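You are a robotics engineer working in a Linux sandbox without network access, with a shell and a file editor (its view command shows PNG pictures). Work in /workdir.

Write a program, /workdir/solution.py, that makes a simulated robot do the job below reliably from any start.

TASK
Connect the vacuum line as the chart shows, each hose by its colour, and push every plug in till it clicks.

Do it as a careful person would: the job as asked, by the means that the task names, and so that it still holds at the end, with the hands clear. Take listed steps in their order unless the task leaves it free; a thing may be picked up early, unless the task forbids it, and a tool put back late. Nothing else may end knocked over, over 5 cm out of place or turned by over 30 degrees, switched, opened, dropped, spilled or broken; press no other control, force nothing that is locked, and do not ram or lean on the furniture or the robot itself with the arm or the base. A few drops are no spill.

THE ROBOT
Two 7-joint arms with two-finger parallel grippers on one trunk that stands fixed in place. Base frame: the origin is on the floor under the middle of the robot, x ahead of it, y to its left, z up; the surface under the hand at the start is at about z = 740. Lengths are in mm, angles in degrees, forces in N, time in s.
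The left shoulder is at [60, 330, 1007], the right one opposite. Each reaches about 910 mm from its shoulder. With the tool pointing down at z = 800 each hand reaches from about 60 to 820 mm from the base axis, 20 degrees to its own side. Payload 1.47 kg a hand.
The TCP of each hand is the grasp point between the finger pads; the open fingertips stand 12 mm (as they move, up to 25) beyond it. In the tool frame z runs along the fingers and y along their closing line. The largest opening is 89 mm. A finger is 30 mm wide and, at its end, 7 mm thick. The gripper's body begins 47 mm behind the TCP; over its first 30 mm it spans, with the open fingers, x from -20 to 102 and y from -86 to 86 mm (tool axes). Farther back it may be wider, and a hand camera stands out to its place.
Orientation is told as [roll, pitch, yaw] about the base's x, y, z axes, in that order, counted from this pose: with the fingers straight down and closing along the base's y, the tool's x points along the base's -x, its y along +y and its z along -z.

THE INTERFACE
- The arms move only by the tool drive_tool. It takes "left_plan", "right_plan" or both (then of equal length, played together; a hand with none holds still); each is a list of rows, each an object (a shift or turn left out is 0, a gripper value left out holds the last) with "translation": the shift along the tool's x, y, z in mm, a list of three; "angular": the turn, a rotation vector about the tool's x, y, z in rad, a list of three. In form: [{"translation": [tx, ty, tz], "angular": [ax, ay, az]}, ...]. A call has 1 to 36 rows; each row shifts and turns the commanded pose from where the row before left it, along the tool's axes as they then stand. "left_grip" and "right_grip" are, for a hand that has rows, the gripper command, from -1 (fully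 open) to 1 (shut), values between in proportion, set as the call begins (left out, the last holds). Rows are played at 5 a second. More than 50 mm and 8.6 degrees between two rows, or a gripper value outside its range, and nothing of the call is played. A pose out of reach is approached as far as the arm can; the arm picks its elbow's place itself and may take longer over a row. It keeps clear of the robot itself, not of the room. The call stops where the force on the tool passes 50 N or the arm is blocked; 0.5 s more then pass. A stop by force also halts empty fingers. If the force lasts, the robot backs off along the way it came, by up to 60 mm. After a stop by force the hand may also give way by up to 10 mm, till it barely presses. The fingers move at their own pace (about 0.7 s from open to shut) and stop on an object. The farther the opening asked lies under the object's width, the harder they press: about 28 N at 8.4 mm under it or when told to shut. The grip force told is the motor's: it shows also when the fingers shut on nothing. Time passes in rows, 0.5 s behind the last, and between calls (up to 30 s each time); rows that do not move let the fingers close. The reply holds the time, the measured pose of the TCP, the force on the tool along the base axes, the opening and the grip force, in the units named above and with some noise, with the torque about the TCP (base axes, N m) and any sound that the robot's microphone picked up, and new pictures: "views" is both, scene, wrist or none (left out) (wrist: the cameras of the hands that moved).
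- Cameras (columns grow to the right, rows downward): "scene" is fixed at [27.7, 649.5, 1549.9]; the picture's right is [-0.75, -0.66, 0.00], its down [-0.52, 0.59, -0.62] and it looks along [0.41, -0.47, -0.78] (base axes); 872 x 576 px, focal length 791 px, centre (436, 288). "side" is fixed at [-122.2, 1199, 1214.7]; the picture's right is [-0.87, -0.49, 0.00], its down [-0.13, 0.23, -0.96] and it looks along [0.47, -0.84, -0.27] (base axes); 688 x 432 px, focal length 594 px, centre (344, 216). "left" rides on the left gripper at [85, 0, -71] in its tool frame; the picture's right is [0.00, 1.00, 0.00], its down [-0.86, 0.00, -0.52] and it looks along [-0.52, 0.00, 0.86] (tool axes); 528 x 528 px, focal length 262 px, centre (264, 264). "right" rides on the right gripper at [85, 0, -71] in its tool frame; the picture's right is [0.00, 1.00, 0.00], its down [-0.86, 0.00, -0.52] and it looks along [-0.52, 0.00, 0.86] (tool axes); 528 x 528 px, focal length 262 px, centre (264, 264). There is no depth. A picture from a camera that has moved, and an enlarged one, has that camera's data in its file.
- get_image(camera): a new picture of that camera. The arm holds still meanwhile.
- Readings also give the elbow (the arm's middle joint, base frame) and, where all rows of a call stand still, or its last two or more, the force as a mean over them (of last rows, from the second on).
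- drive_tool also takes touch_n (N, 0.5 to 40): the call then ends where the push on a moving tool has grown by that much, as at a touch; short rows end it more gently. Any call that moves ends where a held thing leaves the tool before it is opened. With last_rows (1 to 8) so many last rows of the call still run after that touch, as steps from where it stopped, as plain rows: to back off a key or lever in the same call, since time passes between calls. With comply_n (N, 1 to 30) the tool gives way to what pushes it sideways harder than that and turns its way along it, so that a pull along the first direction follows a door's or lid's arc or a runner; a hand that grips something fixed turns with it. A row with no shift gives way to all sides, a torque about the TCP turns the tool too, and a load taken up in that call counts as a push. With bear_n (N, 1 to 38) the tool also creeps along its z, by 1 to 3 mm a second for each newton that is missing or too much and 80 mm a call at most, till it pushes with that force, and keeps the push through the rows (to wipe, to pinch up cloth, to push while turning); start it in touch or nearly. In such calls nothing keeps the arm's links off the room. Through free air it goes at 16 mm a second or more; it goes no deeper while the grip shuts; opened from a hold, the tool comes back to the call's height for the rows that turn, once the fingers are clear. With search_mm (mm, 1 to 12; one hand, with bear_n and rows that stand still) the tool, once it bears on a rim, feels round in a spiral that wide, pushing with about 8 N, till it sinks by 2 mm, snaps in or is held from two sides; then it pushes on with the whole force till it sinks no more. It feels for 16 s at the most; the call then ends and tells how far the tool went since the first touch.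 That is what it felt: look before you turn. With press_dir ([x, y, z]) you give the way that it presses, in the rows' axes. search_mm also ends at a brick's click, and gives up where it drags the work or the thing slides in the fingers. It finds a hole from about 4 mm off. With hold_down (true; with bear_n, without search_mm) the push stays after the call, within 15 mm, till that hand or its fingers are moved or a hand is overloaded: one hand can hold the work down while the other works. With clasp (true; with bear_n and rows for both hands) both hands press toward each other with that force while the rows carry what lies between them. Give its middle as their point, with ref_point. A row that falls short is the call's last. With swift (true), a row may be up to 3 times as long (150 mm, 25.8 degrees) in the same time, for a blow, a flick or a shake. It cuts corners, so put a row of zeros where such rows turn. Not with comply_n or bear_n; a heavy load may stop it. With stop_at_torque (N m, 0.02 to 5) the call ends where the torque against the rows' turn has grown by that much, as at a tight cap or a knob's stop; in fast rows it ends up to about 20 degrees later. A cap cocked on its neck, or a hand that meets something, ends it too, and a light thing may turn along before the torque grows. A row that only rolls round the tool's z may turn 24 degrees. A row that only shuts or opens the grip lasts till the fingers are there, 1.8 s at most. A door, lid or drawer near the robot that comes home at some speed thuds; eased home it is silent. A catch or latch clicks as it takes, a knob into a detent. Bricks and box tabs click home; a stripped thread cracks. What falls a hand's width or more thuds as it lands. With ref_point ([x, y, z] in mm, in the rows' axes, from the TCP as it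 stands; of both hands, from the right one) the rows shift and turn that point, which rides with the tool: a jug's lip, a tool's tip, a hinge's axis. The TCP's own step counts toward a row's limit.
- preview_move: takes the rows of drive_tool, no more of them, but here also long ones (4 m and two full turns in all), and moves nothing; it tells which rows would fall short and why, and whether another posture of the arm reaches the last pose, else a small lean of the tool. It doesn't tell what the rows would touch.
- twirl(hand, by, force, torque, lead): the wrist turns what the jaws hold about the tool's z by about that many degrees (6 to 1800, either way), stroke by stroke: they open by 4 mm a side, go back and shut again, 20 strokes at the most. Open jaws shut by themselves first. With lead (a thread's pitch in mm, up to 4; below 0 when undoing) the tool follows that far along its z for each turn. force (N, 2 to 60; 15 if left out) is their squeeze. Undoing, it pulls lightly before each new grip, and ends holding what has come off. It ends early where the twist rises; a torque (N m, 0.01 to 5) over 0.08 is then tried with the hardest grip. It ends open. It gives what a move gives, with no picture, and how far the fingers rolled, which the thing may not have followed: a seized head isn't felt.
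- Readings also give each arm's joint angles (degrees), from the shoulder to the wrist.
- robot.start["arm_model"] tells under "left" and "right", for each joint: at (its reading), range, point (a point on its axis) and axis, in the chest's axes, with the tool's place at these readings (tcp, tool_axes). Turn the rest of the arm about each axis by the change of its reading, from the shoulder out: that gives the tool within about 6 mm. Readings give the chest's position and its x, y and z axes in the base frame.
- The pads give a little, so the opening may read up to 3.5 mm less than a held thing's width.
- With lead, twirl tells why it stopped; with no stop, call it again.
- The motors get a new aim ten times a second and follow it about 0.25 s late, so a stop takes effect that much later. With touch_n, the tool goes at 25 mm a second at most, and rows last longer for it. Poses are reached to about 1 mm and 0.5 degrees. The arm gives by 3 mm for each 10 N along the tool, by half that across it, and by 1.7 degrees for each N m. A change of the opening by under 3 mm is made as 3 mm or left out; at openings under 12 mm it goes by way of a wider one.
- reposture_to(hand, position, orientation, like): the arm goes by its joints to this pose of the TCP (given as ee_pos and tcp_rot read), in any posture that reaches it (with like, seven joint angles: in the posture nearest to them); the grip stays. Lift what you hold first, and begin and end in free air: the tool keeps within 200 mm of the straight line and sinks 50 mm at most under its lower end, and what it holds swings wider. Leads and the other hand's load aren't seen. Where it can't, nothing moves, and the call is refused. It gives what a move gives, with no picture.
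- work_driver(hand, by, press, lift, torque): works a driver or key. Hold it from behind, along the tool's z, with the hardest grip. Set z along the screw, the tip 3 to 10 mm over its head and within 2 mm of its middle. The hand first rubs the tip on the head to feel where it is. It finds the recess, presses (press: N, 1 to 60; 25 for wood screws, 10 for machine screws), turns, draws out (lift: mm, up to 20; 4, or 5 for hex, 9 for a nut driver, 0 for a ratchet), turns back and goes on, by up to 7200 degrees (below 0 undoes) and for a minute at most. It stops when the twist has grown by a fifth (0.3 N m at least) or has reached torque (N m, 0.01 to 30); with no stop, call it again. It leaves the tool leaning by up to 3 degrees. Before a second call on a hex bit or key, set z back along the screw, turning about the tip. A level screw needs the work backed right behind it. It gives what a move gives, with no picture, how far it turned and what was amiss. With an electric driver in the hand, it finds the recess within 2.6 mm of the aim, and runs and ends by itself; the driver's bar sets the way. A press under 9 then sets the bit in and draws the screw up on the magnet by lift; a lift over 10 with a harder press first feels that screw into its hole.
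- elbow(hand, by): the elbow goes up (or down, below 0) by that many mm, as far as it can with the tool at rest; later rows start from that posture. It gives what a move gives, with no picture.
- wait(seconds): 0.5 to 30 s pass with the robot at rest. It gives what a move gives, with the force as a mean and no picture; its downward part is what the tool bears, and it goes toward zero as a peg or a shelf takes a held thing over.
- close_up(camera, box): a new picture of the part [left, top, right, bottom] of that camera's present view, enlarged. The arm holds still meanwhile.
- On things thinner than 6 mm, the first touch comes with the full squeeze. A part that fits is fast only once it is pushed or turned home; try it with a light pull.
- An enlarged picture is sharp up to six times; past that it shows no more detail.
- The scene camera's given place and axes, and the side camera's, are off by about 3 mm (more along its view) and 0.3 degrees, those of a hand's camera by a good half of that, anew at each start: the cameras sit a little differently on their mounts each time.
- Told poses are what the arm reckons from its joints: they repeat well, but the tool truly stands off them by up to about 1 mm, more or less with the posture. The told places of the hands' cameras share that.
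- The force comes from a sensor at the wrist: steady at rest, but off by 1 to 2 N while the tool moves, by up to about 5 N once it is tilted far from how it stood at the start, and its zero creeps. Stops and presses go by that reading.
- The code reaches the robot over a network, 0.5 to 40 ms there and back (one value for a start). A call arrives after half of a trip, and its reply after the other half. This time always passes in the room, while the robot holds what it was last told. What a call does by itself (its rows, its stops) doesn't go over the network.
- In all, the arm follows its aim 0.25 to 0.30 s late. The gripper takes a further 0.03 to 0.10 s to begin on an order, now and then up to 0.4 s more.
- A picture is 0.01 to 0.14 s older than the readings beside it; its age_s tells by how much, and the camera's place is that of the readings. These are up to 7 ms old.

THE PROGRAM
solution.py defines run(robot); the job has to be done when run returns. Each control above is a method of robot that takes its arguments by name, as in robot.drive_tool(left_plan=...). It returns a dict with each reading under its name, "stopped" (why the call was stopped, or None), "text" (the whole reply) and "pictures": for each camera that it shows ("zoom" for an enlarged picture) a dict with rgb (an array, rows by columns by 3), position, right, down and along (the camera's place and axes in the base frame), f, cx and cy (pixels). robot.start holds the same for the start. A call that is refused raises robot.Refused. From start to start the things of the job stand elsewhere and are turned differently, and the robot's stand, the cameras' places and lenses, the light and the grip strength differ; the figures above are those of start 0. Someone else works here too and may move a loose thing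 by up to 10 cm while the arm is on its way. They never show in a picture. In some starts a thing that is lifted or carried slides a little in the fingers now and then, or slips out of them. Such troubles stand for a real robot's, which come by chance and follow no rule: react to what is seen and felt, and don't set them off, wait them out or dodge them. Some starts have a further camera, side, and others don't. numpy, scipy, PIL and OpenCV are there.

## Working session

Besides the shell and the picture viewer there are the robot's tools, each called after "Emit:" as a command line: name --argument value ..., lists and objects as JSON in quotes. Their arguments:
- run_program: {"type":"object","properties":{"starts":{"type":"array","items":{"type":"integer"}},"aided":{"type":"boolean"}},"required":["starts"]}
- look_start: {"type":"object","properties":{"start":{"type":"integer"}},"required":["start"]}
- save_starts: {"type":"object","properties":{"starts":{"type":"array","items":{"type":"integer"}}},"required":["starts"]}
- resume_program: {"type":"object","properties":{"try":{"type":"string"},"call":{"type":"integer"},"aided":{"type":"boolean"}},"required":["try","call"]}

Start 0 reads:
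time: 0.0
left_ee_pos: [457.5, 385.8, 1068.3]
left_tcp_rot: [0.0, 0.0, 0.1]
left_wrist_force: [0.0, 0.0, 0.0]
left_torque: [0.0, 0.0, 0.0]
left_gripper_width: 88.8
left_finger_force: 0.1
left_joint angles: [-44.4, -18.0, 30.9, 115.8, 9.2, 80.0, 163.8]
left_elbow: [45.2, 277.0, 1299.9]
right_ee_pos: [388.4, -50.0, 1082.9]
right_tcp_rot: [0.0, 0.0, 0.0]
right_wrist_force: [0.0, 0.0, 0.0]
right_torque: [0.0, 0.0, 0.0]
right_gripper_width: 88.8
right_finger_force: 0.1
right_joint angles: [36.6, -9.1, 3.4, 107.8, 0.6, 81.3, -140.0]
right_elbow: [62.0, -324.1, 1305.2]
chest position: [0.1, -0.1, 1007.1]
chest axes: [[1.0, 0.0, 0.0], [0.0, 1.0, 0.0], [0.0, 0.0, 1.0]]
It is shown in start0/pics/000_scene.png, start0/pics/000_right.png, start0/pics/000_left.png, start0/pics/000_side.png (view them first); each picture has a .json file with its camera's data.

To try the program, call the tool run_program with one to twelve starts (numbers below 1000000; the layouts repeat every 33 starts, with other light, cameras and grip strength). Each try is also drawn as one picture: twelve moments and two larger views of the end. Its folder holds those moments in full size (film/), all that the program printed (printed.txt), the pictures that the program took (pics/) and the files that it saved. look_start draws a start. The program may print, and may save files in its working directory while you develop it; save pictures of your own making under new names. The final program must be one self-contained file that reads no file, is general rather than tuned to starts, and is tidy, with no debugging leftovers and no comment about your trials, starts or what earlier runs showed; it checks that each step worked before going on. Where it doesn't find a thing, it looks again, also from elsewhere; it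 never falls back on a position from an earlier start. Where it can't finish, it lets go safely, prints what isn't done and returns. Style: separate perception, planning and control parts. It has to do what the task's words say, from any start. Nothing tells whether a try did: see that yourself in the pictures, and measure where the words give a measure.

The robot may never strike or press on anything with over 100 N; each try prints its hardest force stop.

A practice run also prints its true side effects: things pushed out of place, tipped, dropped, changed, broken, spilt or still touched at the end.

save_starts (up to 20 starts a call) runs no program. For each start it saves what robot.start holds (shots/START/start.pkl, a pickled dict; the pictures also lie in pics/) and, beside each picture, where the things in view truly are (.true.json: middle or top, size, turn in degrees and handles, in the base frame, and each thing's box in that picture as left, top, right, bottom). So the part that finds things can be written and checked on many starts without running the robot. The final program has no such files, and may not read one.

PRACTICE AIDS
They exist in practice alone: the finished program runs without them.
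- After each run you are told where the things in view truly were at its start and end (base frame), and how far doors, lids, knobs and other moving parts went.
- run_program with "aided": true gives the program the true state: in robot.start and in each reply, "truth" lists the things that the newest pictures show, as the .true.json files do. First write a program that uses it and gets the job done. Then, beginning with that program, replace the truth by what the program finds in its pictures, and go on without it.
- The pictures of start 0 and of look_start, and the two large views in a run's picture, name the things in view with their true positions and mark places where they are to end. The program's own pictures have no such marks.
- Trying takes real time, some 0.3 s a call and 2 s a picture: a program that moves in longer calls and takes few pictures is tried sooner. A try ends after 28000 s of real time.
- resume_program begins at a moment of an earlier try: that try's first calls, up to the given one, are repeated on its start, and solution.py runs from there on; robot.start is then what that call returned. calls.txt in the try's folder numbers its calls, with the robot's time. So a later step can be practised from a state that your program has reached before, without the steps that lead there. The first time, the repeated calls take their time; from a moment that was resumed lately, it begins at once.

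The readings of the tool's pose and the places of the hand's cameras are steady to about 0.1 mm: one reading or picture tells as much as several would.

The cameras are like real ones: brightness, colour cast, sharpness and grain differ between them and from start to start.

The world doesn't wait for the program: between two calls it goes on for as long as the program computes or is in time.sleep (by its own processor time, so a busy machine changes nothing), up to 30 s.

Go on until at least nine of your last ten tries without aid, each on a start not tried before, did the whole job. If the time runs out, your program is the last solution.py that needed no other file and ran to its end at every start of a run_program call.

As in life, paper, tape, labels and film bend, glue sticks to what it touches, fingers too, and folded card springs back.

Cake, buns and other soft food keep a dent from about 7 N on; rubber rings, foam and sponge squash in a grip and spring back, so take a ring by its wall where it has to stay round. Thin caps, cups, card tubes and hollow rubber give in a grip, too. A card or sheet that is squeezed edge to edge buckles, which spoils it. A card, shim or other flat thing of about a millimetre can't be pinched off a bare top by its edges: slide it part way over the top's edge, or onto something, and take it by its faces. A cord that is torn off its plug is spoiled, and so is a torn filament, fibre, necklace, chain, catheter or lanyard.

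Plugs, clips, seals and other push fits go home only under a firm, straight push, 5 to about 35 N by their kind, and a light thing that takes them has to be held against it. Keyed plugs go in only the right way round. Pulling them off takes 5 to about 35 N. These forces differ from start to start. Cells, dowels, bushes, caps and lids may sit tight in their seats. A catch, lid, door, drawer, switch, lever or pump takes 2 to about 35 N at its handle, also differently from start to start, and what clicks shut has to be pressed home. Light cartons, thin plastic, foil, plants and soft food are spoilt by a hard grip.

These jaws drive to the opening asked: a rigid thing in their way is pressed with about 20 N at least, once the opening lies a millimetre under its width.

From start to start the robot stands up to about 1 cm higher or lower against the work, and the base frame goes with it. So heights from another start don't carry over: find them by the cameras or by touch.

```bash
cd /workdir; ls -laR . | head -50; for f in start0/pics/*.json; do echo $f; cat $f; echo; done; nproc; free -g; python3 -V; pip list 2>/dev/null
```

```text
.:
total 16
drwxr-xr-x  4 agent agent 4096 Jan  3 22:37 .
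drwxr-xr-x 22 root  root  4096 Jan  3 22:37 ..
drwxr-xr-x  2 agent agent 4096 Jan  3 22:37 pics
drwxr-xr-x  3 agent agent 4096 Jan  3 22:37 start0

./pics:
total 8
drwxr-xr-x 2 agent agent 4096 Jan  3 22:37 .
drwxr-xr-x 4 agent agent 4096 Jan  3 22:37 ..

./start0:
total 12
drwxr-xr-x 3 agent agent 4096 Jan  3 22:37 .
drwxr-xr-x 4 agent agent 4096 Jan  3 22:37 ..
drwxr-xr-x 2 agent agent 4096 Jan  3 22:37 pics

./start0/pics:
total 1724
drwxr-xr-x 2 agent agent   4096 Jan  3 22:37 .
drwxr-xr-x 3 agent agent   4096 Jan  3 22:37 ..
-rw-r--r-- 1 agent agent    188 Jan  1  1970 000_left.json
-rw-r--r-- 1 agent agent 360166 Jan  1  1970 000_left.png
-rw-r--r-- 1 agent agent    194 Jan  1  1970 000_right.json
-rw-r--r-- 1 agent agent 350346 Jan  1  1970 000_right.png
-rw-r--r-- 1 agent agent    196 Jan  1  1970 000_scene.json
-rw-r--r-- 1 agent agent 663369 Jan  1  1970 000_scene.png
-rw-r--r-- 1 agent agent    198 Jan  1  1970 000_side.json
-rw-r--r-- 1 agent agent 360845 Jan  1  1970 000_side.png
start0/pics/000_left.json
{"position": [372.1, 385.3, 1138.6], "right": [-0.0021, 1.0, 0.0006], "down": [0.856, 0.0015, 0.517], "along": [0.517, 0.0016, -0.856], "f": 262.4, "cx": 264.0, "cy": 264.0, "age_s": 0.09}
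start0/pics/000_right.json
{"position": [303.2, -49.9, 1152.2], "right": [-0.0002, 1.0, 0.0002], "down": [0.8558, -0.0001, 0.5174], "along": [0.5174, 0.0002, -0.8558], "f": 262.4, "cx": 264.0, "cy": 264.0, "age_s": 0.091}
start0/pics/000_scene.json
{"position": [27.7, 649.5, 1549.9], "right": [-0.7503, -0.6611, 0.0], "down": [-0.5165, 0.5862, -0.6241], "along": [0.4126, -0.4683, -0.7813], "f": 791.3, "cx": 436.0, "cy": 288.0, "age_s": 0.104}
start0/pics/000_side.json
{"position": [-122.2, 1199.0, 1214.7], "right": [-0.8723, -0.489, 0.0], "down": [-0.1304, 0.2326, -0.9638], "along": [0.4713, -0.8407, -0.2666], "f": 593.5, "cx": 344.0, "cy": 216.0, "age_s": 0.095}
2
               total        used        free      shared  buff/cache   available
Mem:               3           0           3           0           0           3
Swap:              0           0           0
Python 3.13.15
```

View /workdir/start0/pics/000_scene.png

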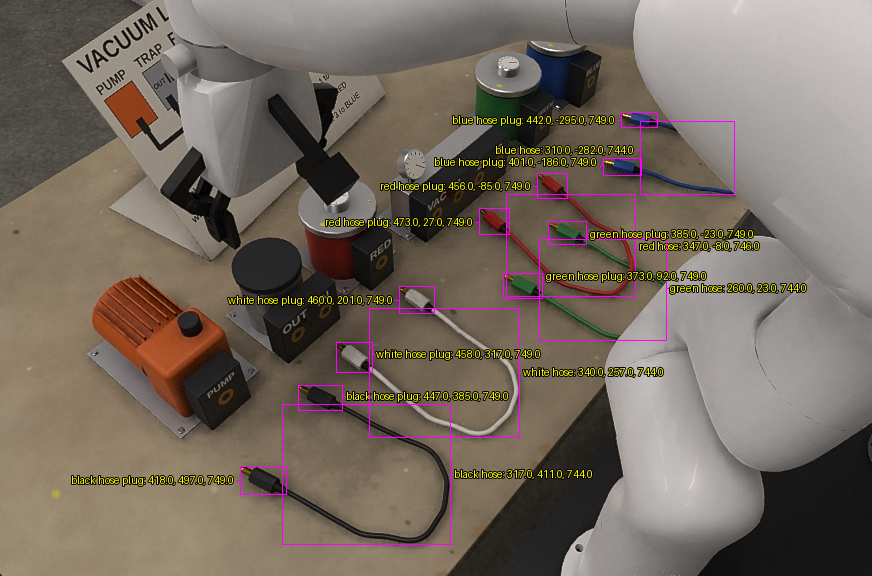

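View /workdir/start0/pics/000_right.png

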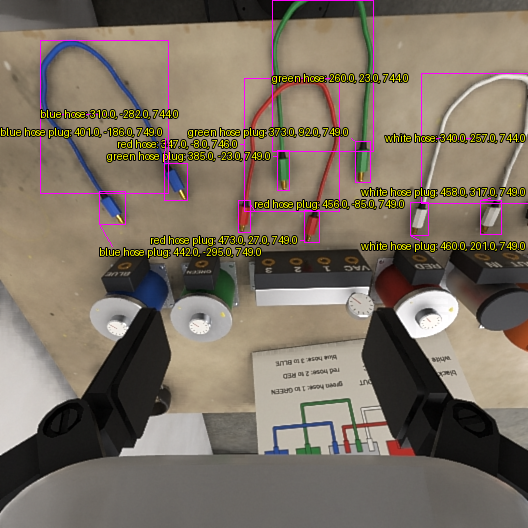

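View /workdir/start0/pics/000_left.png

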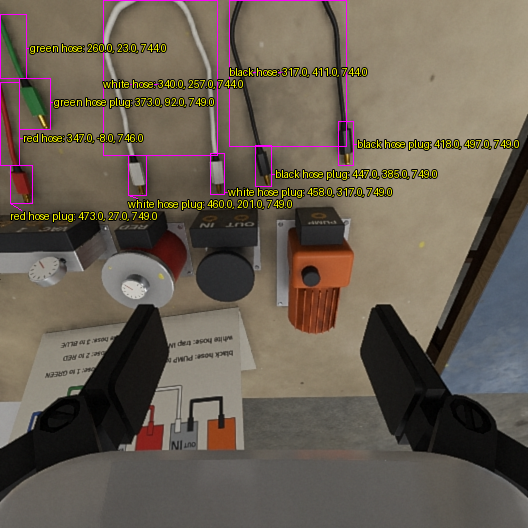

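View /workdir/start0/pics/000_side.png

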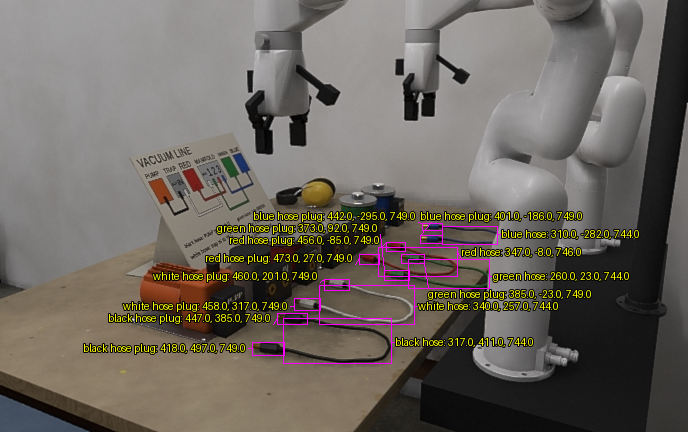

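Emit:
save_starts --starts '[0,1,2,3,4,5,6,7,8,9,10,11,12,13,14,15,16,17,18,19]'

```text
shots/0: start.pkl, pics/000_scene.true.json, pics/000_right.true.json, pics/000_left.true.json, pics/000_side.true.json
shots/1: start.pkl, pics/000_scene.true.json, pics/000_right.true.json, pics/000_left.true.json, pics/000_side.true.json
shots/2: start.pkl, pics/000_scene.true.json, pics/000_right.true.json, pics/000_left.true.json, pics/000_side.true.json
shots/3: start.pkl, pics/000_scene.true.json, pics/000_right.true.json, pics/000_left.true.json, pics/000_side.true.json
shots/4: start.pkl, pics/000_scene.true.json, pics/000_right.true.json, pics/000_left.true.json, pics/000_side.true.json
shots/5: start.pkl, pics/000_scene.true.json, pics/000_right.true.json, pics/000_left.true.json, pics/000_side.true.json
shots/6: start.pkl, pics/000_scene.true.json, pics/000_right.true.json, pics/000_left.true.json, pics/000_side.true.json
shots/7: start.pkl, pics/000_scene.true.json, pics/000_right.true.json, pics/000_left.true.json, pics/000_side.true.json
shots/8: start.pkl, pics/000_scene.true.json, pics/000_right.true.json, pics/000_left.true.json, pics/000_side.true.json
shots/9: start.pkl, pics/000_scene.true.json, pics/000_right.true.json, pics/000_left.true.json, pics/000_side.true.json
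shots/10: start.pkl, pics/000_scene.true.json, pics/000_right.true.json, pics/000_left.true.json, pics/000_side.true.json
shots/11: start.pkl, pics/000_scene.true.json, pics/000_right.true.json, pics/000_left.true.json, pics/000_side.true.json
shots/12: start.pkl, pics/000_scene.true.json, pics/000_right.true.json, pics/000_left.true.json, pics/000_side.true.json
shots/13: start.pkl, pics/000_scene.true.json, pics/000_right.true.json, pics/000_left.true.json, pics/000_side.true.json
shots/14: start.pkl, pics/000_scene.true.json, pics/000_right.true.json, pics/000_left.true.json, pics/000_side.true.json
shots/15: start.pkl, pics/000_scene.true.json, pics/000_right.true.json, pics/000_left.true.json, pics/000_side.true.json
shots/16: start.pkl, pics/000_scene.true.json, pics/000_right.true.json, pics/000_left.true.json, pics/000_side.true.json
shots/17: start.pkl, pics/000_scene.true.json, pics/000_right.true.json, pics/000_left.true.json, pics/000_side.true.json
shots/18: start.pkl, pics/000_scene.true.json, pics/000_right.true.json, pics/000_left.true.json, pics/000_side.true.json
shots/19: start.pkl, pics/000_scene.true.json, pics/000_right.true.json, pics/000_left.true.json, pics/000_side.true.json
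```

```bash
cd /workdir; ls -la shots/0 shots/0/pics; cat shots/0/pics/000_scene.true.json; echo; python3 -c "
import pickle
s=pickle.load(open('shots/0/start.pkl','rb'))
for k,v in s.items():
    if k=='pictures':
        for c,p in v.items(): print(c,{a:(b if a!='rgb' else b.shape) for a,b in p.items()})
    else: print(k,':',v)
"; python3 -c "
import numpy,scipy,cv2,PIL; print(numpy.__version__,scipy.__version__,cv2.__version__,PIL.__version__)
import importlib
for m in ['matplotlib','sklearn','torch','skimage','numba','mujoco']:
    try: importlib.import_module(m); print(m,'yes')
    except Exception as e: print(m,'no')
"; which gcc g++ cc; fc-list | head
```

```text
shots/0:
total 3996
drwxr-xr-x  3 agent agent    4096 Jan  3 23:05 .
drwxr-xr-x 22 agent agent    4096 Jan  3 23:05 ..
drwxr-xr-x  2 agent agent    4096 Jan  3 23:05 pics
-rw-r--r--  1 agent agent 4076152 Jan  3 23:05 start.pkl

shots/0/pics:
total 1736
drwxr-xr-x 2 agent agent   4096 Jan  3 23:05 .
drwxr-xr-x 3 agent agent   4096 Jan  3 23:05 ..
-rw-r--r-- 1 agent agent    188 Jan  1  1970 000_left.json
-rw-r--r-- 1 agent agent 356805 Jan  1  1970 000_left.png
-rw-r--r-- 1 agent agent   2640 Jan  1  1970 000_left.true.json
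-rw-r--r-- 1 agent agent    194 Jan  1  1970 000_right.json
-rw-r--r-- 1 agent agent 347079 Jan  1  1970 000_right.png
-rw-r--r-- 1 agent agent   2709 Jan  1  1970 000_right.true.json
-rw-r--r-- 1 agent agent    196 Jan  1  1970 000_scene.json
-rw-r--r-- 1 agent agent 668984 Jan  1  1970 000_scene.png
-rw-r--r-- 1 agent agent   2803 Jan  1  1970 000_scene.true.json
-rw-r--r-- 1 agent agent    198 Jan  1  1970 000_side.json
-rw-r--r-- 1 agent agent 355602 Jan  1  1970 000_side.png
-rw-r--r-- 1 agent agent   2803 Jan  1  1970 000_side.true.json
{"time_s": 0.0, "things": [{"name": "black hose", "centre": [317.0, 411.0, 744.0], "corners": [[422.0, 378.0, 749.0], [393.0, 490.0, 749.0], [248.0, 433.0, 743.0], [270.0, 361.0, 743.0]], "top_z": 749.0, "box": [282, 404, 450, 544]}, {"name": "black hose plug", "centre": [418.0, 497.0, 749.0], "size": [17.0, 17.0, 56.0], "yaw": -76.0, "tilt": 90, "foot_top_z": [740.0, 757.0], "box": [240, 466, 286, 494]}, {"name": "black hose plug", "centre": [447.0, 385.0, 749.0], "size": [17.0, 17.0, 56.0], "yaw": -76.0, "tilt": 90, "foot_top_z": [740.0, 757.0], "box": [298, 385, 342, 410]}, {"name": "white hose", "centre": [340.0, 257.0, 744.0], "corners": [[434.0, 201.0, 749.0], [432.0, 317.0, 749.0], [278.0, 295.0, 743.0], [288.0, 215.0, 743.0]], "top_z": 749.0, "box": [369, 308, 519, 437]}, {"name": "white hose plug", "centre": [458.0, 317.0, 749.0], "size": [17.0, 17.0, 56.0], "yaw": -89.0, "tilt": 90, "foot_top_z": [740.0, 757.0], "box": [336, 342, 372, 372]}, {"name": "white hose plug", "centre": [460.0, 201.0, 749.0], "size": [17.0, 17.0, 56.0], "yaw": -89.0, "tilt": 90, "foot_top_z": [740.0, 757.0], "box": [399, 286, 434, 313]}, {"name": "red hose", "centre": [347.0, -8.0, 746.0], "corners": [[448.0, 31.0, 749.0], [282.0, 29.0, 746.0], [285.0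, -33.0, 749.0], [430.0, -80.0, 749.0]], "top_z": 749.0, "box": [506, 194, 635, 296]}, {"name": "red hose plug", "centre": [473.0, 27.0, 749.0], "size": [17.0, 17.0, 56.0], "yaw": -99.0, "tilt": 90, "foot_top_z": [740.0, 757.0], "box": [479, 208, 509, 234]}, {"name": "red hose plug", "centre": [456.0, -85.0, 749.0], "size": [17.0, 17.0, 56.0], "yaw": -100.0, "tilt": 90, "foot_top_z": [740.0, 757.0], "box": [537, 173, 567, 198]}, {"name": "green hose", "centre": [260.0, 23.0, 744.0], "corners": [[359.0, -25.0, 749.0], [347.0, 90.0, 749.0], [195.0, 55.0, 743.0], [206.0, -20.0, 743.0]], "top_z": 749.0, "box": [539, 239, 666, 340]}, {"name": "green hose plug", "centre": [373.0, 92.0, 749.0], "size": [17.0, 17.0, 56.0], "yaw": -84.0, "tilt": 90, "foot_top_z": [740.0, 757.0], "box": [503, 273, 542, 298]}, {"name": "green hose plug", "centre": [385.0, -23.0, 749.0], "size": [17.0, 17.0, 56.0], "yaw": -85.0, "tilt": 90, "foot_top_z": [740.0, 757.0], "box": [548, 221, 586, 244]}, {"name": "blue hose", "centre": [310.0, -282.0, 744.0], "corners": [[417.0, -304.0, 749.0], [377.0, -195.0, 749.0], [237.0, -274.0, 743.0], [295.0, -346.0, 743.0]], "top_z": 749.0, "box": [640, 121, 734, 194]}, {"name": "blue hose plug", "centre": [401.0, -186.0, 749.0], "size": [17.0, 17.0, 56.0], "yaw": -70.0, "tilt": 90, "foot_top_z": [740.0, 757.0], "box": [603, 158, 641, 175]}, {"name": "blue hose plug", "centre": [442.0, -295.0, 749.0], "size": [17.0, 17.0, 56.0], "yaw": -70.0, "tilt": 90, "foot_top_z": [740.0, 757.0], "box": [621, 112, 657, 127]}]}
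stopped : None
text : time: 0.0
left_ee_pos: [457.5, 385.8, 1068.3]
left_tcp_rot: [0.0, 0.0, 0.1]
left_wrist_force: [0.0, 0.0, 0.0]
left_torque: [0.0, 0.0, 0.0]
left_gripper_width: 88.8
left_finger_force: 0.1
left_joint angles: [-44.4, -18.0, 30.9, 115.8, 9.2, 80.0, 163.8]
left_elbow: [45.2, 277.0, 1299.9]
right_ee_pos: [388.4, -50.0, 1082.9]
right_tcp_rot: [0.0, 0.0, 0.0]
right_wrist_force: [0.0, 0.0, 0.0]
right_torque: [0.0, 0.0, 0.0]
right_gripper_width: 88.8
right_finger_force: 0.1
right_joint angles: [36.6, -9.1, 3.4, 107.8, 0.6, 81.3, -140.0]
right_elbow: [62.0, -324.1, 1305.2]
chest position: [0.1, -0.1, 1007.1]
chest axes: [[1.0, 0.0, 0.0], [0.0, 1.0, 0.0], [0.0, 0.0, 1.0]]
time : 0.0
left_ee_pos : [457.5, 385.8, 1068.3]
left_tcp_rot : [0.0, 0.0, 0.1]
left_wrist_force : [0.0, 0.0, 0.0]
left_torque : [0.0, 0.0, 0.0]
left_gripper_width : 88.8
left_finger_force : 0.1
left_joint angles : [-44.4, -18.0, 30.9, 115.8, 9.2, 80.0, 163.8]
left_elbow : [45.2, 277.0, 1299.9]
right_ee_pos : [388.4, -50.0, 1082.9]
right_tcp_rot : [0.0, 0.0, 0.0]
right_wrist_force : [0.0, 0.0, 0.0]
right_torque : [0.0, 0.0, 0.0]
right_gripper_width : 88.8
right_finger_force : 0.1
right_joint angles : [36.6, -9.1, 3.4, 107.8, 0.6, 81.3, -140.0]
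right_elbow : [62.0, -324.1, 1305.2]
chest position : [0.1, -0.1, 1007.1]
chest axes : [[1.0, 0.0, 0.0], [0.0, 1.0, 0.0], [0.0, 0.0, 1.0]]
scene {'position': array([  27.7,  649.5, 1549.9]), 'right': array([-0.7503, -0.6611,  0.    ]), 'down': array([-0.5165,  0.5862, -0.6241]), 'along': array([ 0.4126, -0.4683, -0.7813]), 'f': 791.3, 'cx': 436.0, 'cy': 288.0, 'age_s': 0.104, 'rgb': (576, 872, 3)}
right {'position': array([ 303.2,  -49.9, 1152.2]), 'right': array([-2.e-04,  1.e+00,  2.e-04]), 'down': array([ 8.558e-01, -1.000e-04,  5.174e-01]), 'along': array([ 5.174e-01,  2.000e-04, -8.558e-01]), 'f': 262.4, 'cx': 264.0, 'cy': 264.0, 'age_s': 0.091, 'rgb': (528, 528, 3)}
left {'position': array([ 372.1,  385.3, 1138.6]), 'right': array([-2.1e-03,  1.0e+00,  6.0e-04]), 'down': array([0.856 , 0.0015, 0.517 ]), 'along': array([ 0.517 ,  0.0016, -0.856 ]), 'f': 262.4, 'cx': 264.0, 'cy': 264.0, 'age_s': 0.09, 'rgb': (528, 528, 3)}
side {'position': array([-122.2, 1199. , 1214.7]), 'right': array([-0.8723, -0.489 ,  0.    ]), 'down': array([-0.1304,  0.2326, -0.9638]), 'along': array([ 0.4713, -0.8407, -0.2666]), 'f': 593.5, 'cx': 344.0, 'cy': 216.0, 'age_s': 0.095, 'rgb': (432, 688, 3)}
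arm_model : {'left': {'at': [-44.36, -18.0, 30.89, 115.76, 9.23, 79.96, 163.77], 'range': [[-175.0, 175.0], [-116.0, 118.0], [-175.0, 175.0], [-3.0, 181.0], [-175.0, 175.0], [-95.0, 178.0], [-175.0, 175.0]], 'point': [[60.0, 330.0, 0.0], [60.0, 330.0, 0.0], [-4.7, 266.7, 278.7], [44.7, 277.4, 292.6], [384.7, 364.1, 308.1], [384.7, 364.1, 308.1], [457.6, 385.6, 211.1]], 'axis': [[0.0, 0.0, -1.0], [-0.6992, 0.715, 0.0], [0.2209, 0.2161, -0.9511], [-0.2509, 0.9549, 0.1586], [-0.9448, -0.2773, 0.1745], [-0.2815, 0.9596, 0.0007], [0.0004, -0.0006, 1.0]], 'slides': [False, False, False, False, False, False, False], 'tcp': [457.5, 385.7, 61.3], 'tool_axes': [[-1.0, -0.002, 0.0004], [-0.002, 1.0, 0.0006], [-0.0004, 0.0006, -1.0]]}, 'right': {'at': [36.64, -9.15, 3.45, 107.77, 0.56, 81.35, -140.02], 'range': [[-175.0, 175.0], [-116.0, 118.0], [-175.0, 175.0], [-3.0, 181.0], [-175.0, 175.0], [-95.0, 178.0], [-175.0, 175.0]], 'point': [[60.0, -330.0, 0.0], [60.0, -330.0, 0.0], [22.6, -357.8, 289.3], [62.3, -324.4, 297.6], [330.3, -98.9, 322.8], [330.3, -98.9, 322.8], [388.5, -50.0, 225.8]], 'axis': [[0.0, 0.0, 1.0], [-0.5967, 0.8024, 0.0], [-0.1275, -0.0949, 0.9873], [-0.6433, 0.7656, -0.0096], [0.7578, 0.6349, -0.1503], [-0.6422, 0.7665, 0.0001], [0.0001, 0.0001, -1.0]], 'slides': [False, False, False, False, False, False, False], 'tcp': [388.5, -50.0, 76.0], 'tool_axes': [[-1.0, 0.0003, -0.0001], [0.0003, 1.0, 0.0001], [0.0001, 0.0001, -1.0]]}}
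2.3.5 1.16.1 4.12.0 12.3.0
matplotlib no
sklearn no
torch no
skimage no
numba no
mujoco yeswhich: no gcc in (/usr/local/sbin:/usr/local/bin:/usr/sbin:/usr/bin:/sbin:/bin)
which: no g++ in (/usr/local/sbin:/usr/local/bin:/usr/sbin:/usr/bin:/sbin:/bin)
which: no cc in (/usr/local/sbin:/usr/local/bin:/usr/sbin:/usr/bin:/sbin:/bin)
bash: fc-list: command not found
```

```bash
cd /workdir; mkdir -p dev view; cat > dev/mont.py <<'E'
import sys,cv2,numpy as np
def mont(ims,cols,labels=None):
    h=max(i.shape[0] for i in ims); w=max(i.shape[1] for i in ims)
    rows=(len(ims)+cols-1)//cols
    o=np.zeros((rows*h,cols*w,3),np.uint8)
    for k,i in enumerate(ims):
        if i.ndim==2: i=cv2.cvtColor(i,cv2.COLOR_GRAY2BGR)
        i=i.copy()
        if labels: cv2.putText(i,str(labels[k]),(4,18),0,0.6,(0,255,255),2)
        o[k//cols*h:k//cols*h+i.shape[0],k%cols*w:k%cols*w+i.shape[1]]=i
    return o
if __name__=='__main__':
    out,cols,*fs=sys.argv[1:]
    cv2.imwrite(out,mont([cv2.imread(f) for f in fs],int(cols),[f.replace('shots/','').replace('pics/','').replace('.png','')[-22:] for f in fs]))
E
python3 dev/mont.py view/a.png 2 shots/{0,1,2,3,4,5}/pics/000_scene.png; python3 dev/mont.py view/b.png 3 shots/{0,1,2,3,4,5,6,7,8}/pics/000_side.png
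```

```text
(no output)
```

View /workdir/view/a.png

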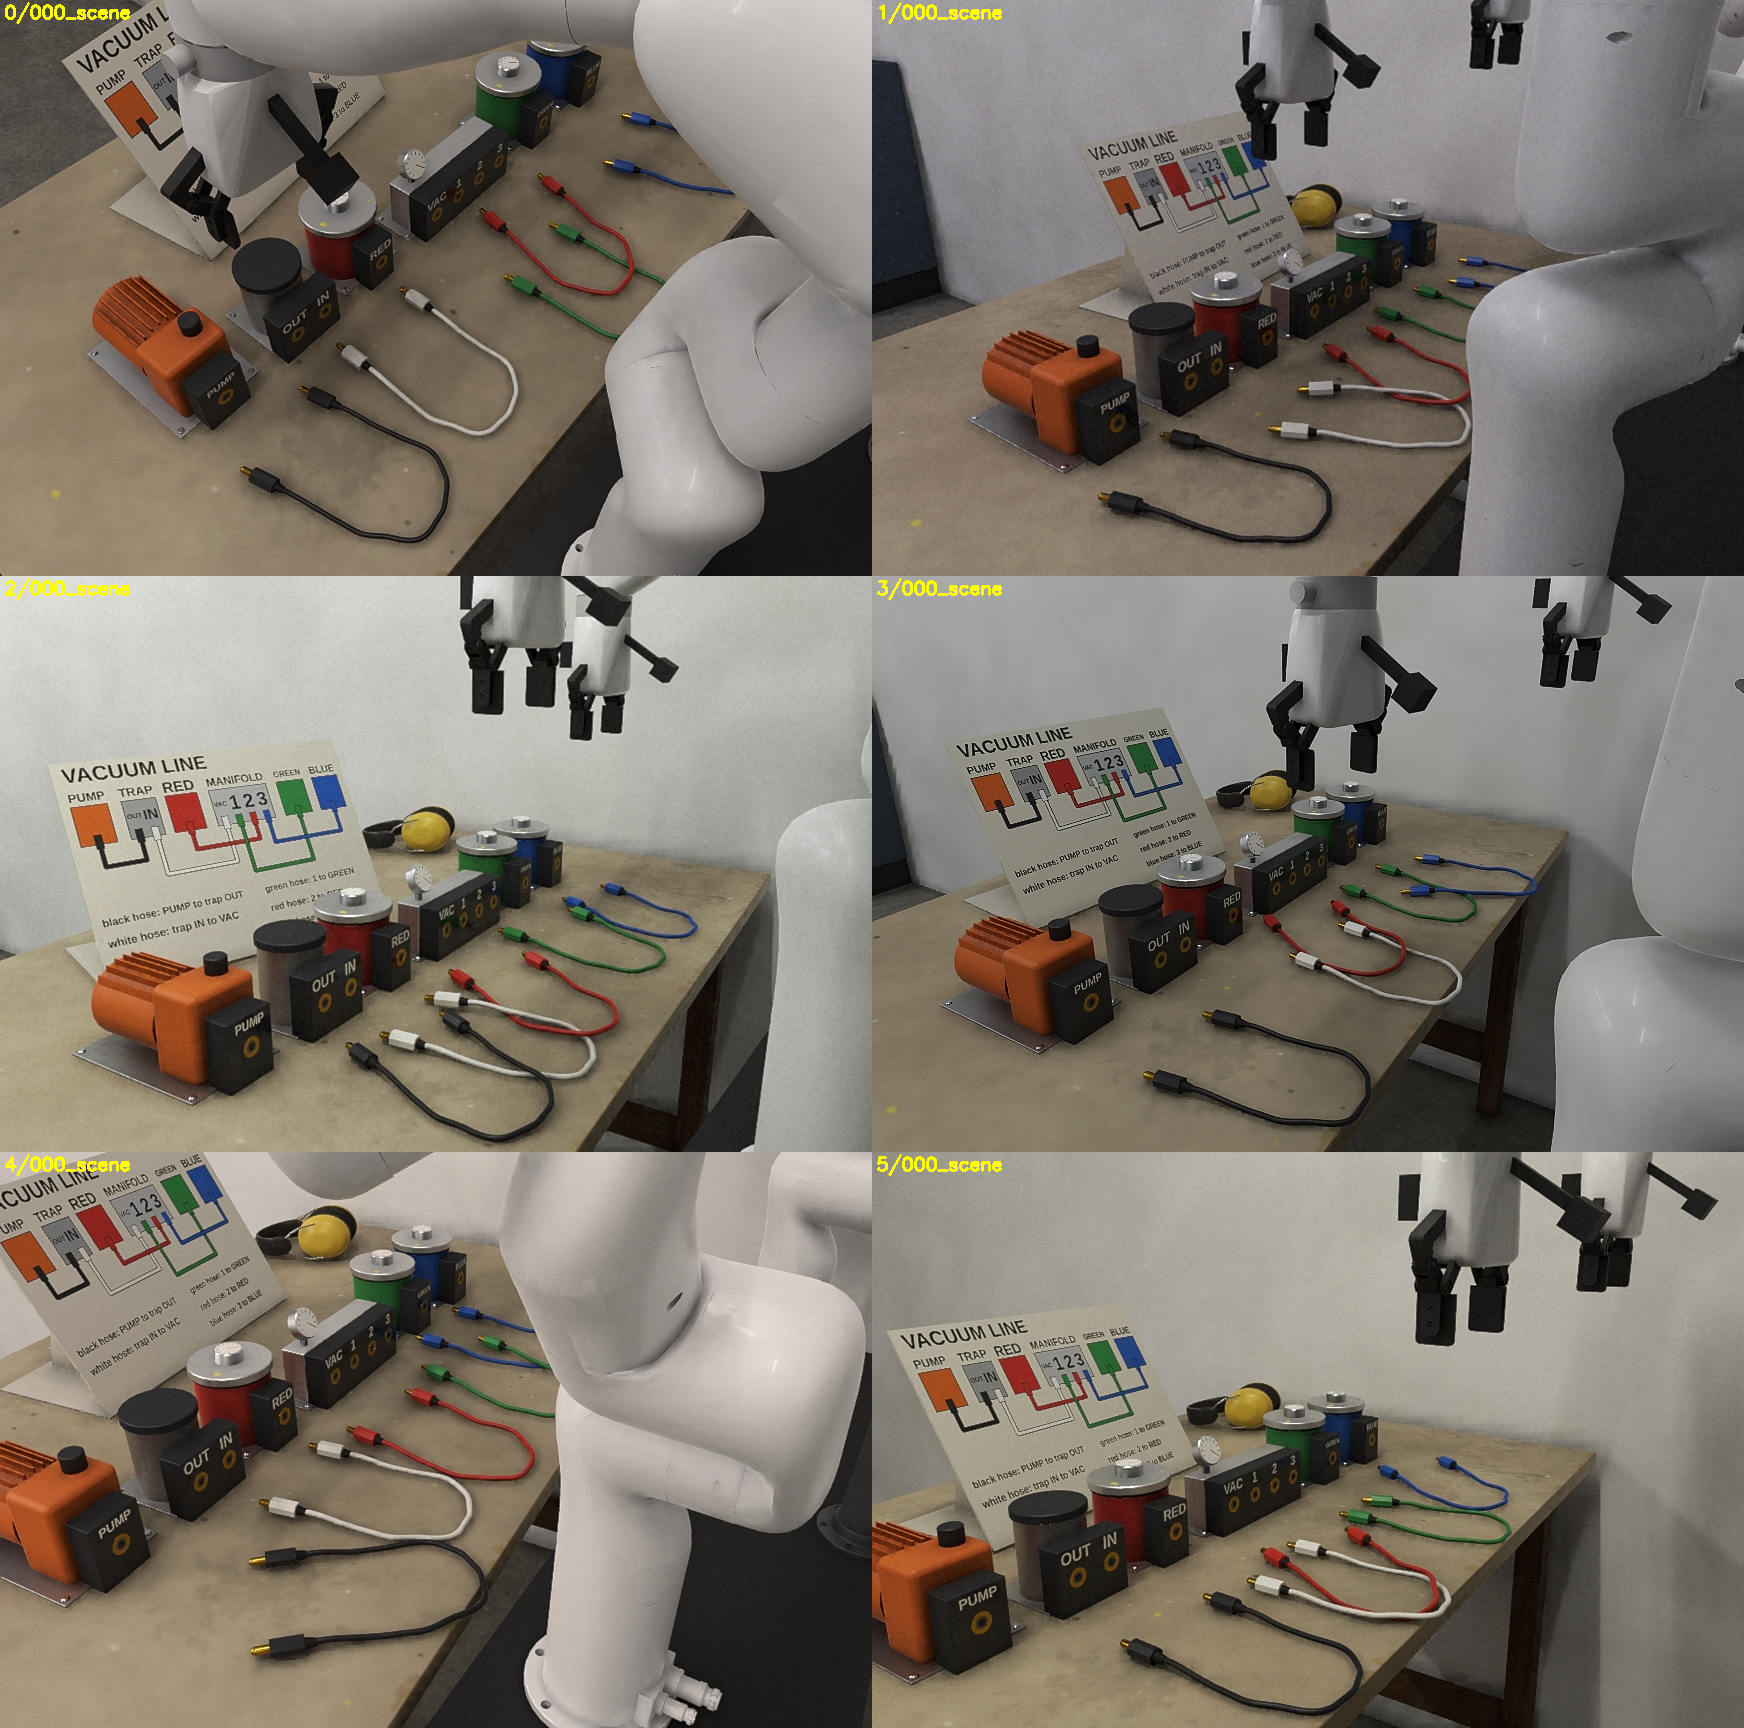

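View /workdir/view/b.png

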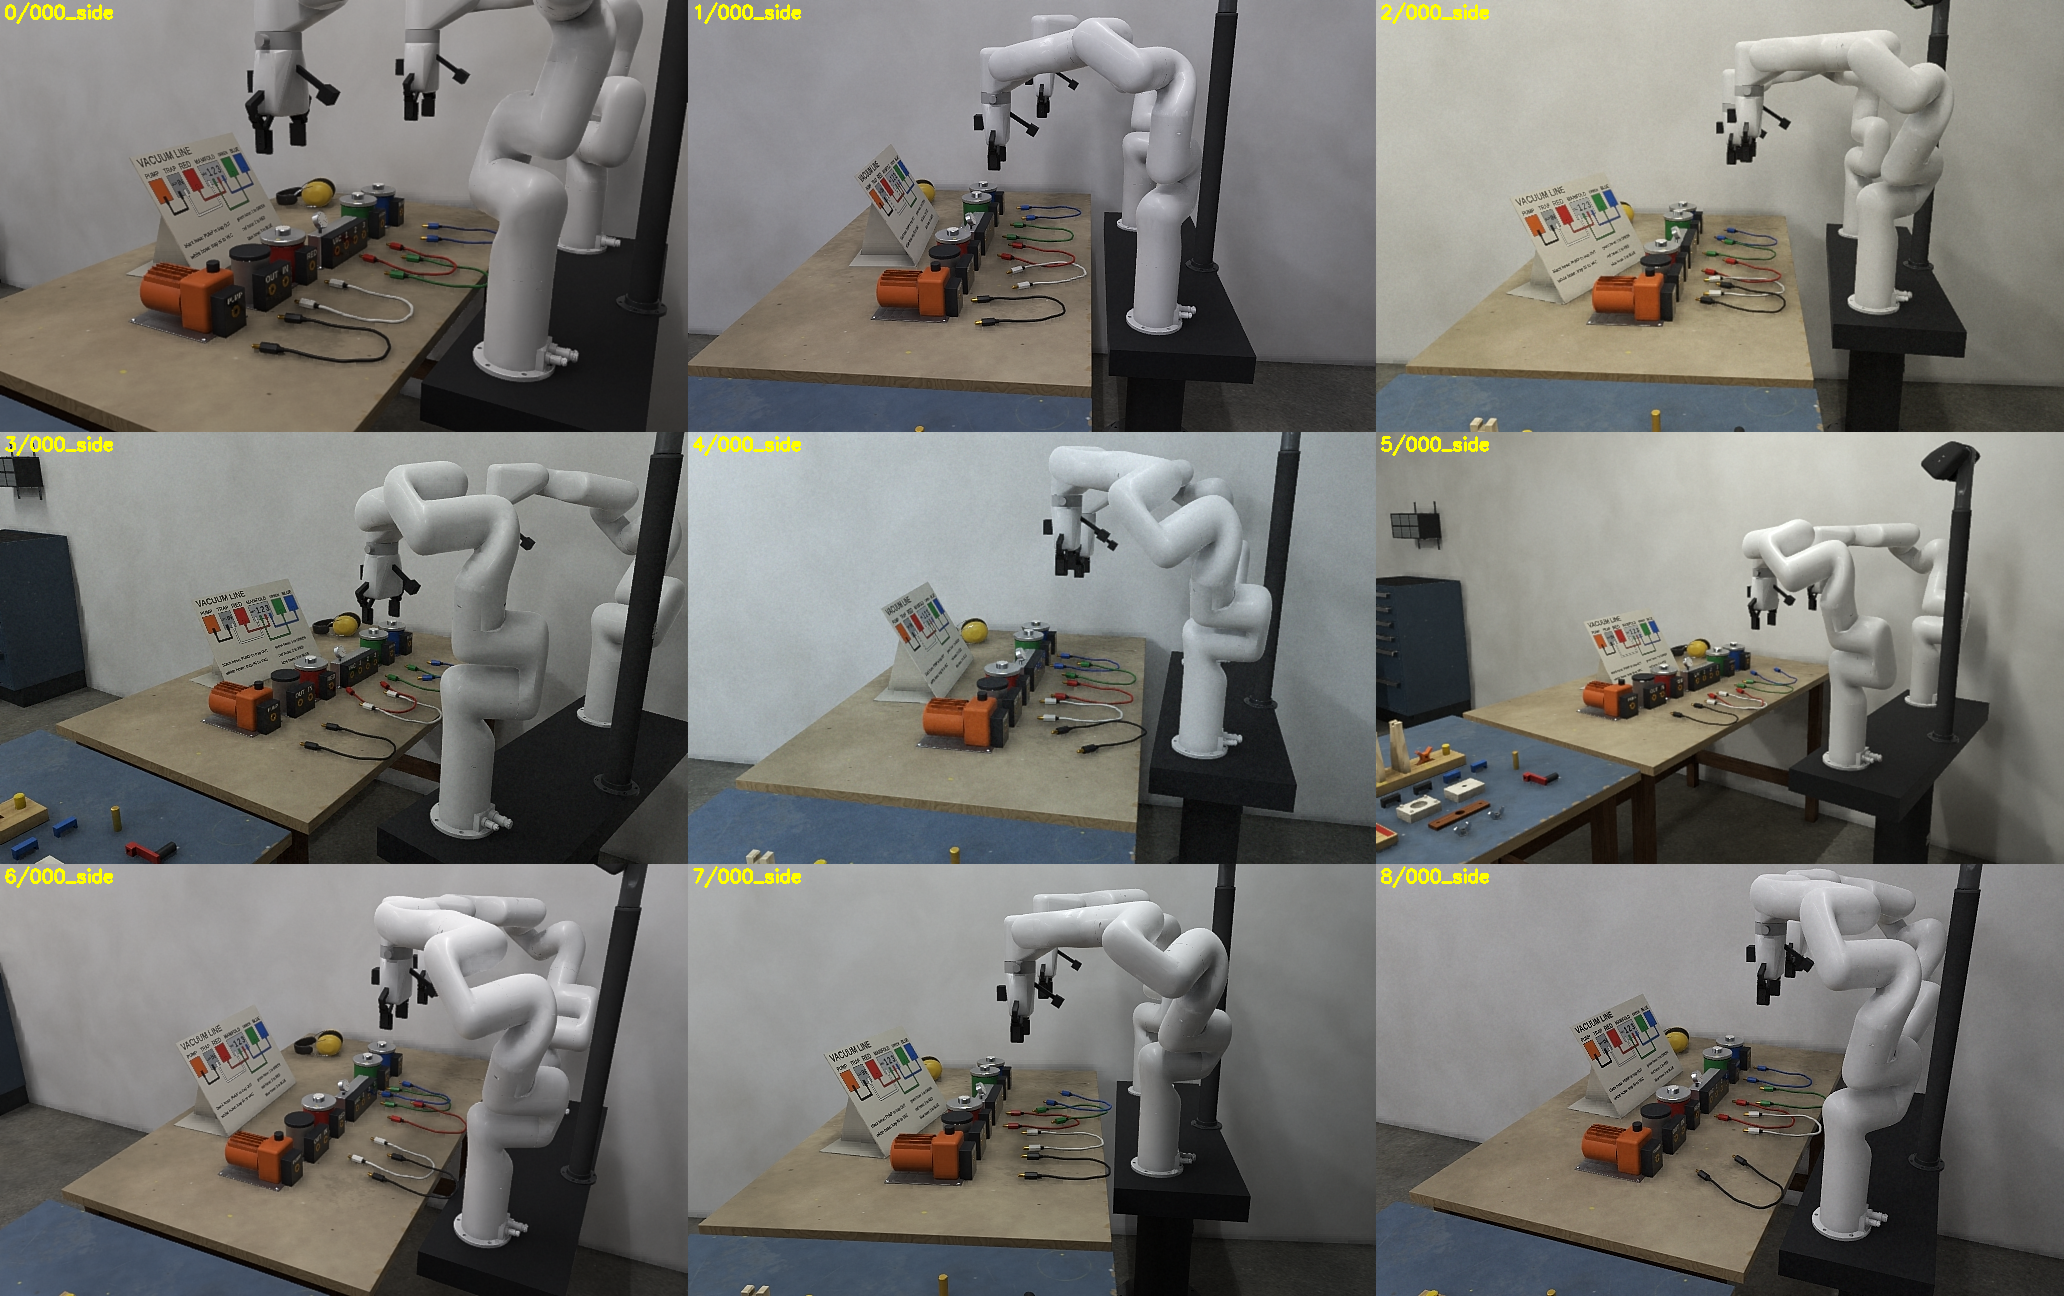

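Emit:
save_starts --starts '[20,21,22,23,24,25,26,27,28,29,30,31,32,33,34,35]'

```text
shots/20: start.pkl, pics/000_scene.true.json, pics/000_right.true.json, pics/000_left.true.json, pics/000_side.true.json
shots/21: start.pkl, pics/000_scene.true.json, pics/000_right.true.json, pics/000_left.true.json, pics/000_side.true.json
shots/22: start.pkl, pics/000_scene.true.json, pics/000_right.true.json, pics/000_left.true.json, pics/000_side.true.json
shots/23: start.pkl, pics/000_scene.true.json, pics/000_right.true.json, pics/000_left.true.json, pics/000_side.true.json
shots/24: start.pkl, pics/000_scene.true.json, pics/000_right.true.json, pics/000_left.true.json, pics/000_side.true.json
shots/25: start.pkl, pics/000_scene.true.json, pics/000_right.true.json, pics/000_left.true.json, pics/000_side.true.json
shots/26: start.pkl, pics/000_scene.true.json, pics/000_right.true.json, pics/000_left.true.json, pics/000_side.true.json
shots/27: start.pkl, pics/000_scene.true.json, pics/000_right.true.json, pics/000_left.true.json, pics/000_side.true.json
shots/28: start.pkl, pics/000_scene.true.json, pics/000_right.true.json, pics/000_left.true.json, pics/000_side.true.json
shots/29: start.pkl, pics/000_scene.true.json, pics/000_right.true.json, pics/000_left.true.json, pics/000_side.true.json
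shots/30: start.pkl, pics/000_scene.true.json, pics/000_right.true.json, pics/000_left.true.json, pics/000_side.true.json
shots/31: start.pkl, pics/000_scene.true.json, pics/000_right.true.json, pics/000_left.true.json, pics/000_side.true.json
shots/32: start.pkl, pics/000_scene.true.json, pics/000_right.true.json, pics/000_left.true.json, pics/000_side.true.json
shots/33: start.pkl, pics/000_scene.true.json, pics/000_right.true.json, pics/000_left.true.json, pics/000_side.true.json
shots/34: start.pkl, pics/000_scene.true.json, pics/000_right.true.json, pics/000_left.true.json, pics/000_side.true.json
shots/35: start.pkl, pics/000_scene.true.json, pics/000_right.true.json, pics/000_left.true.json, pics/000_side.true.json
```

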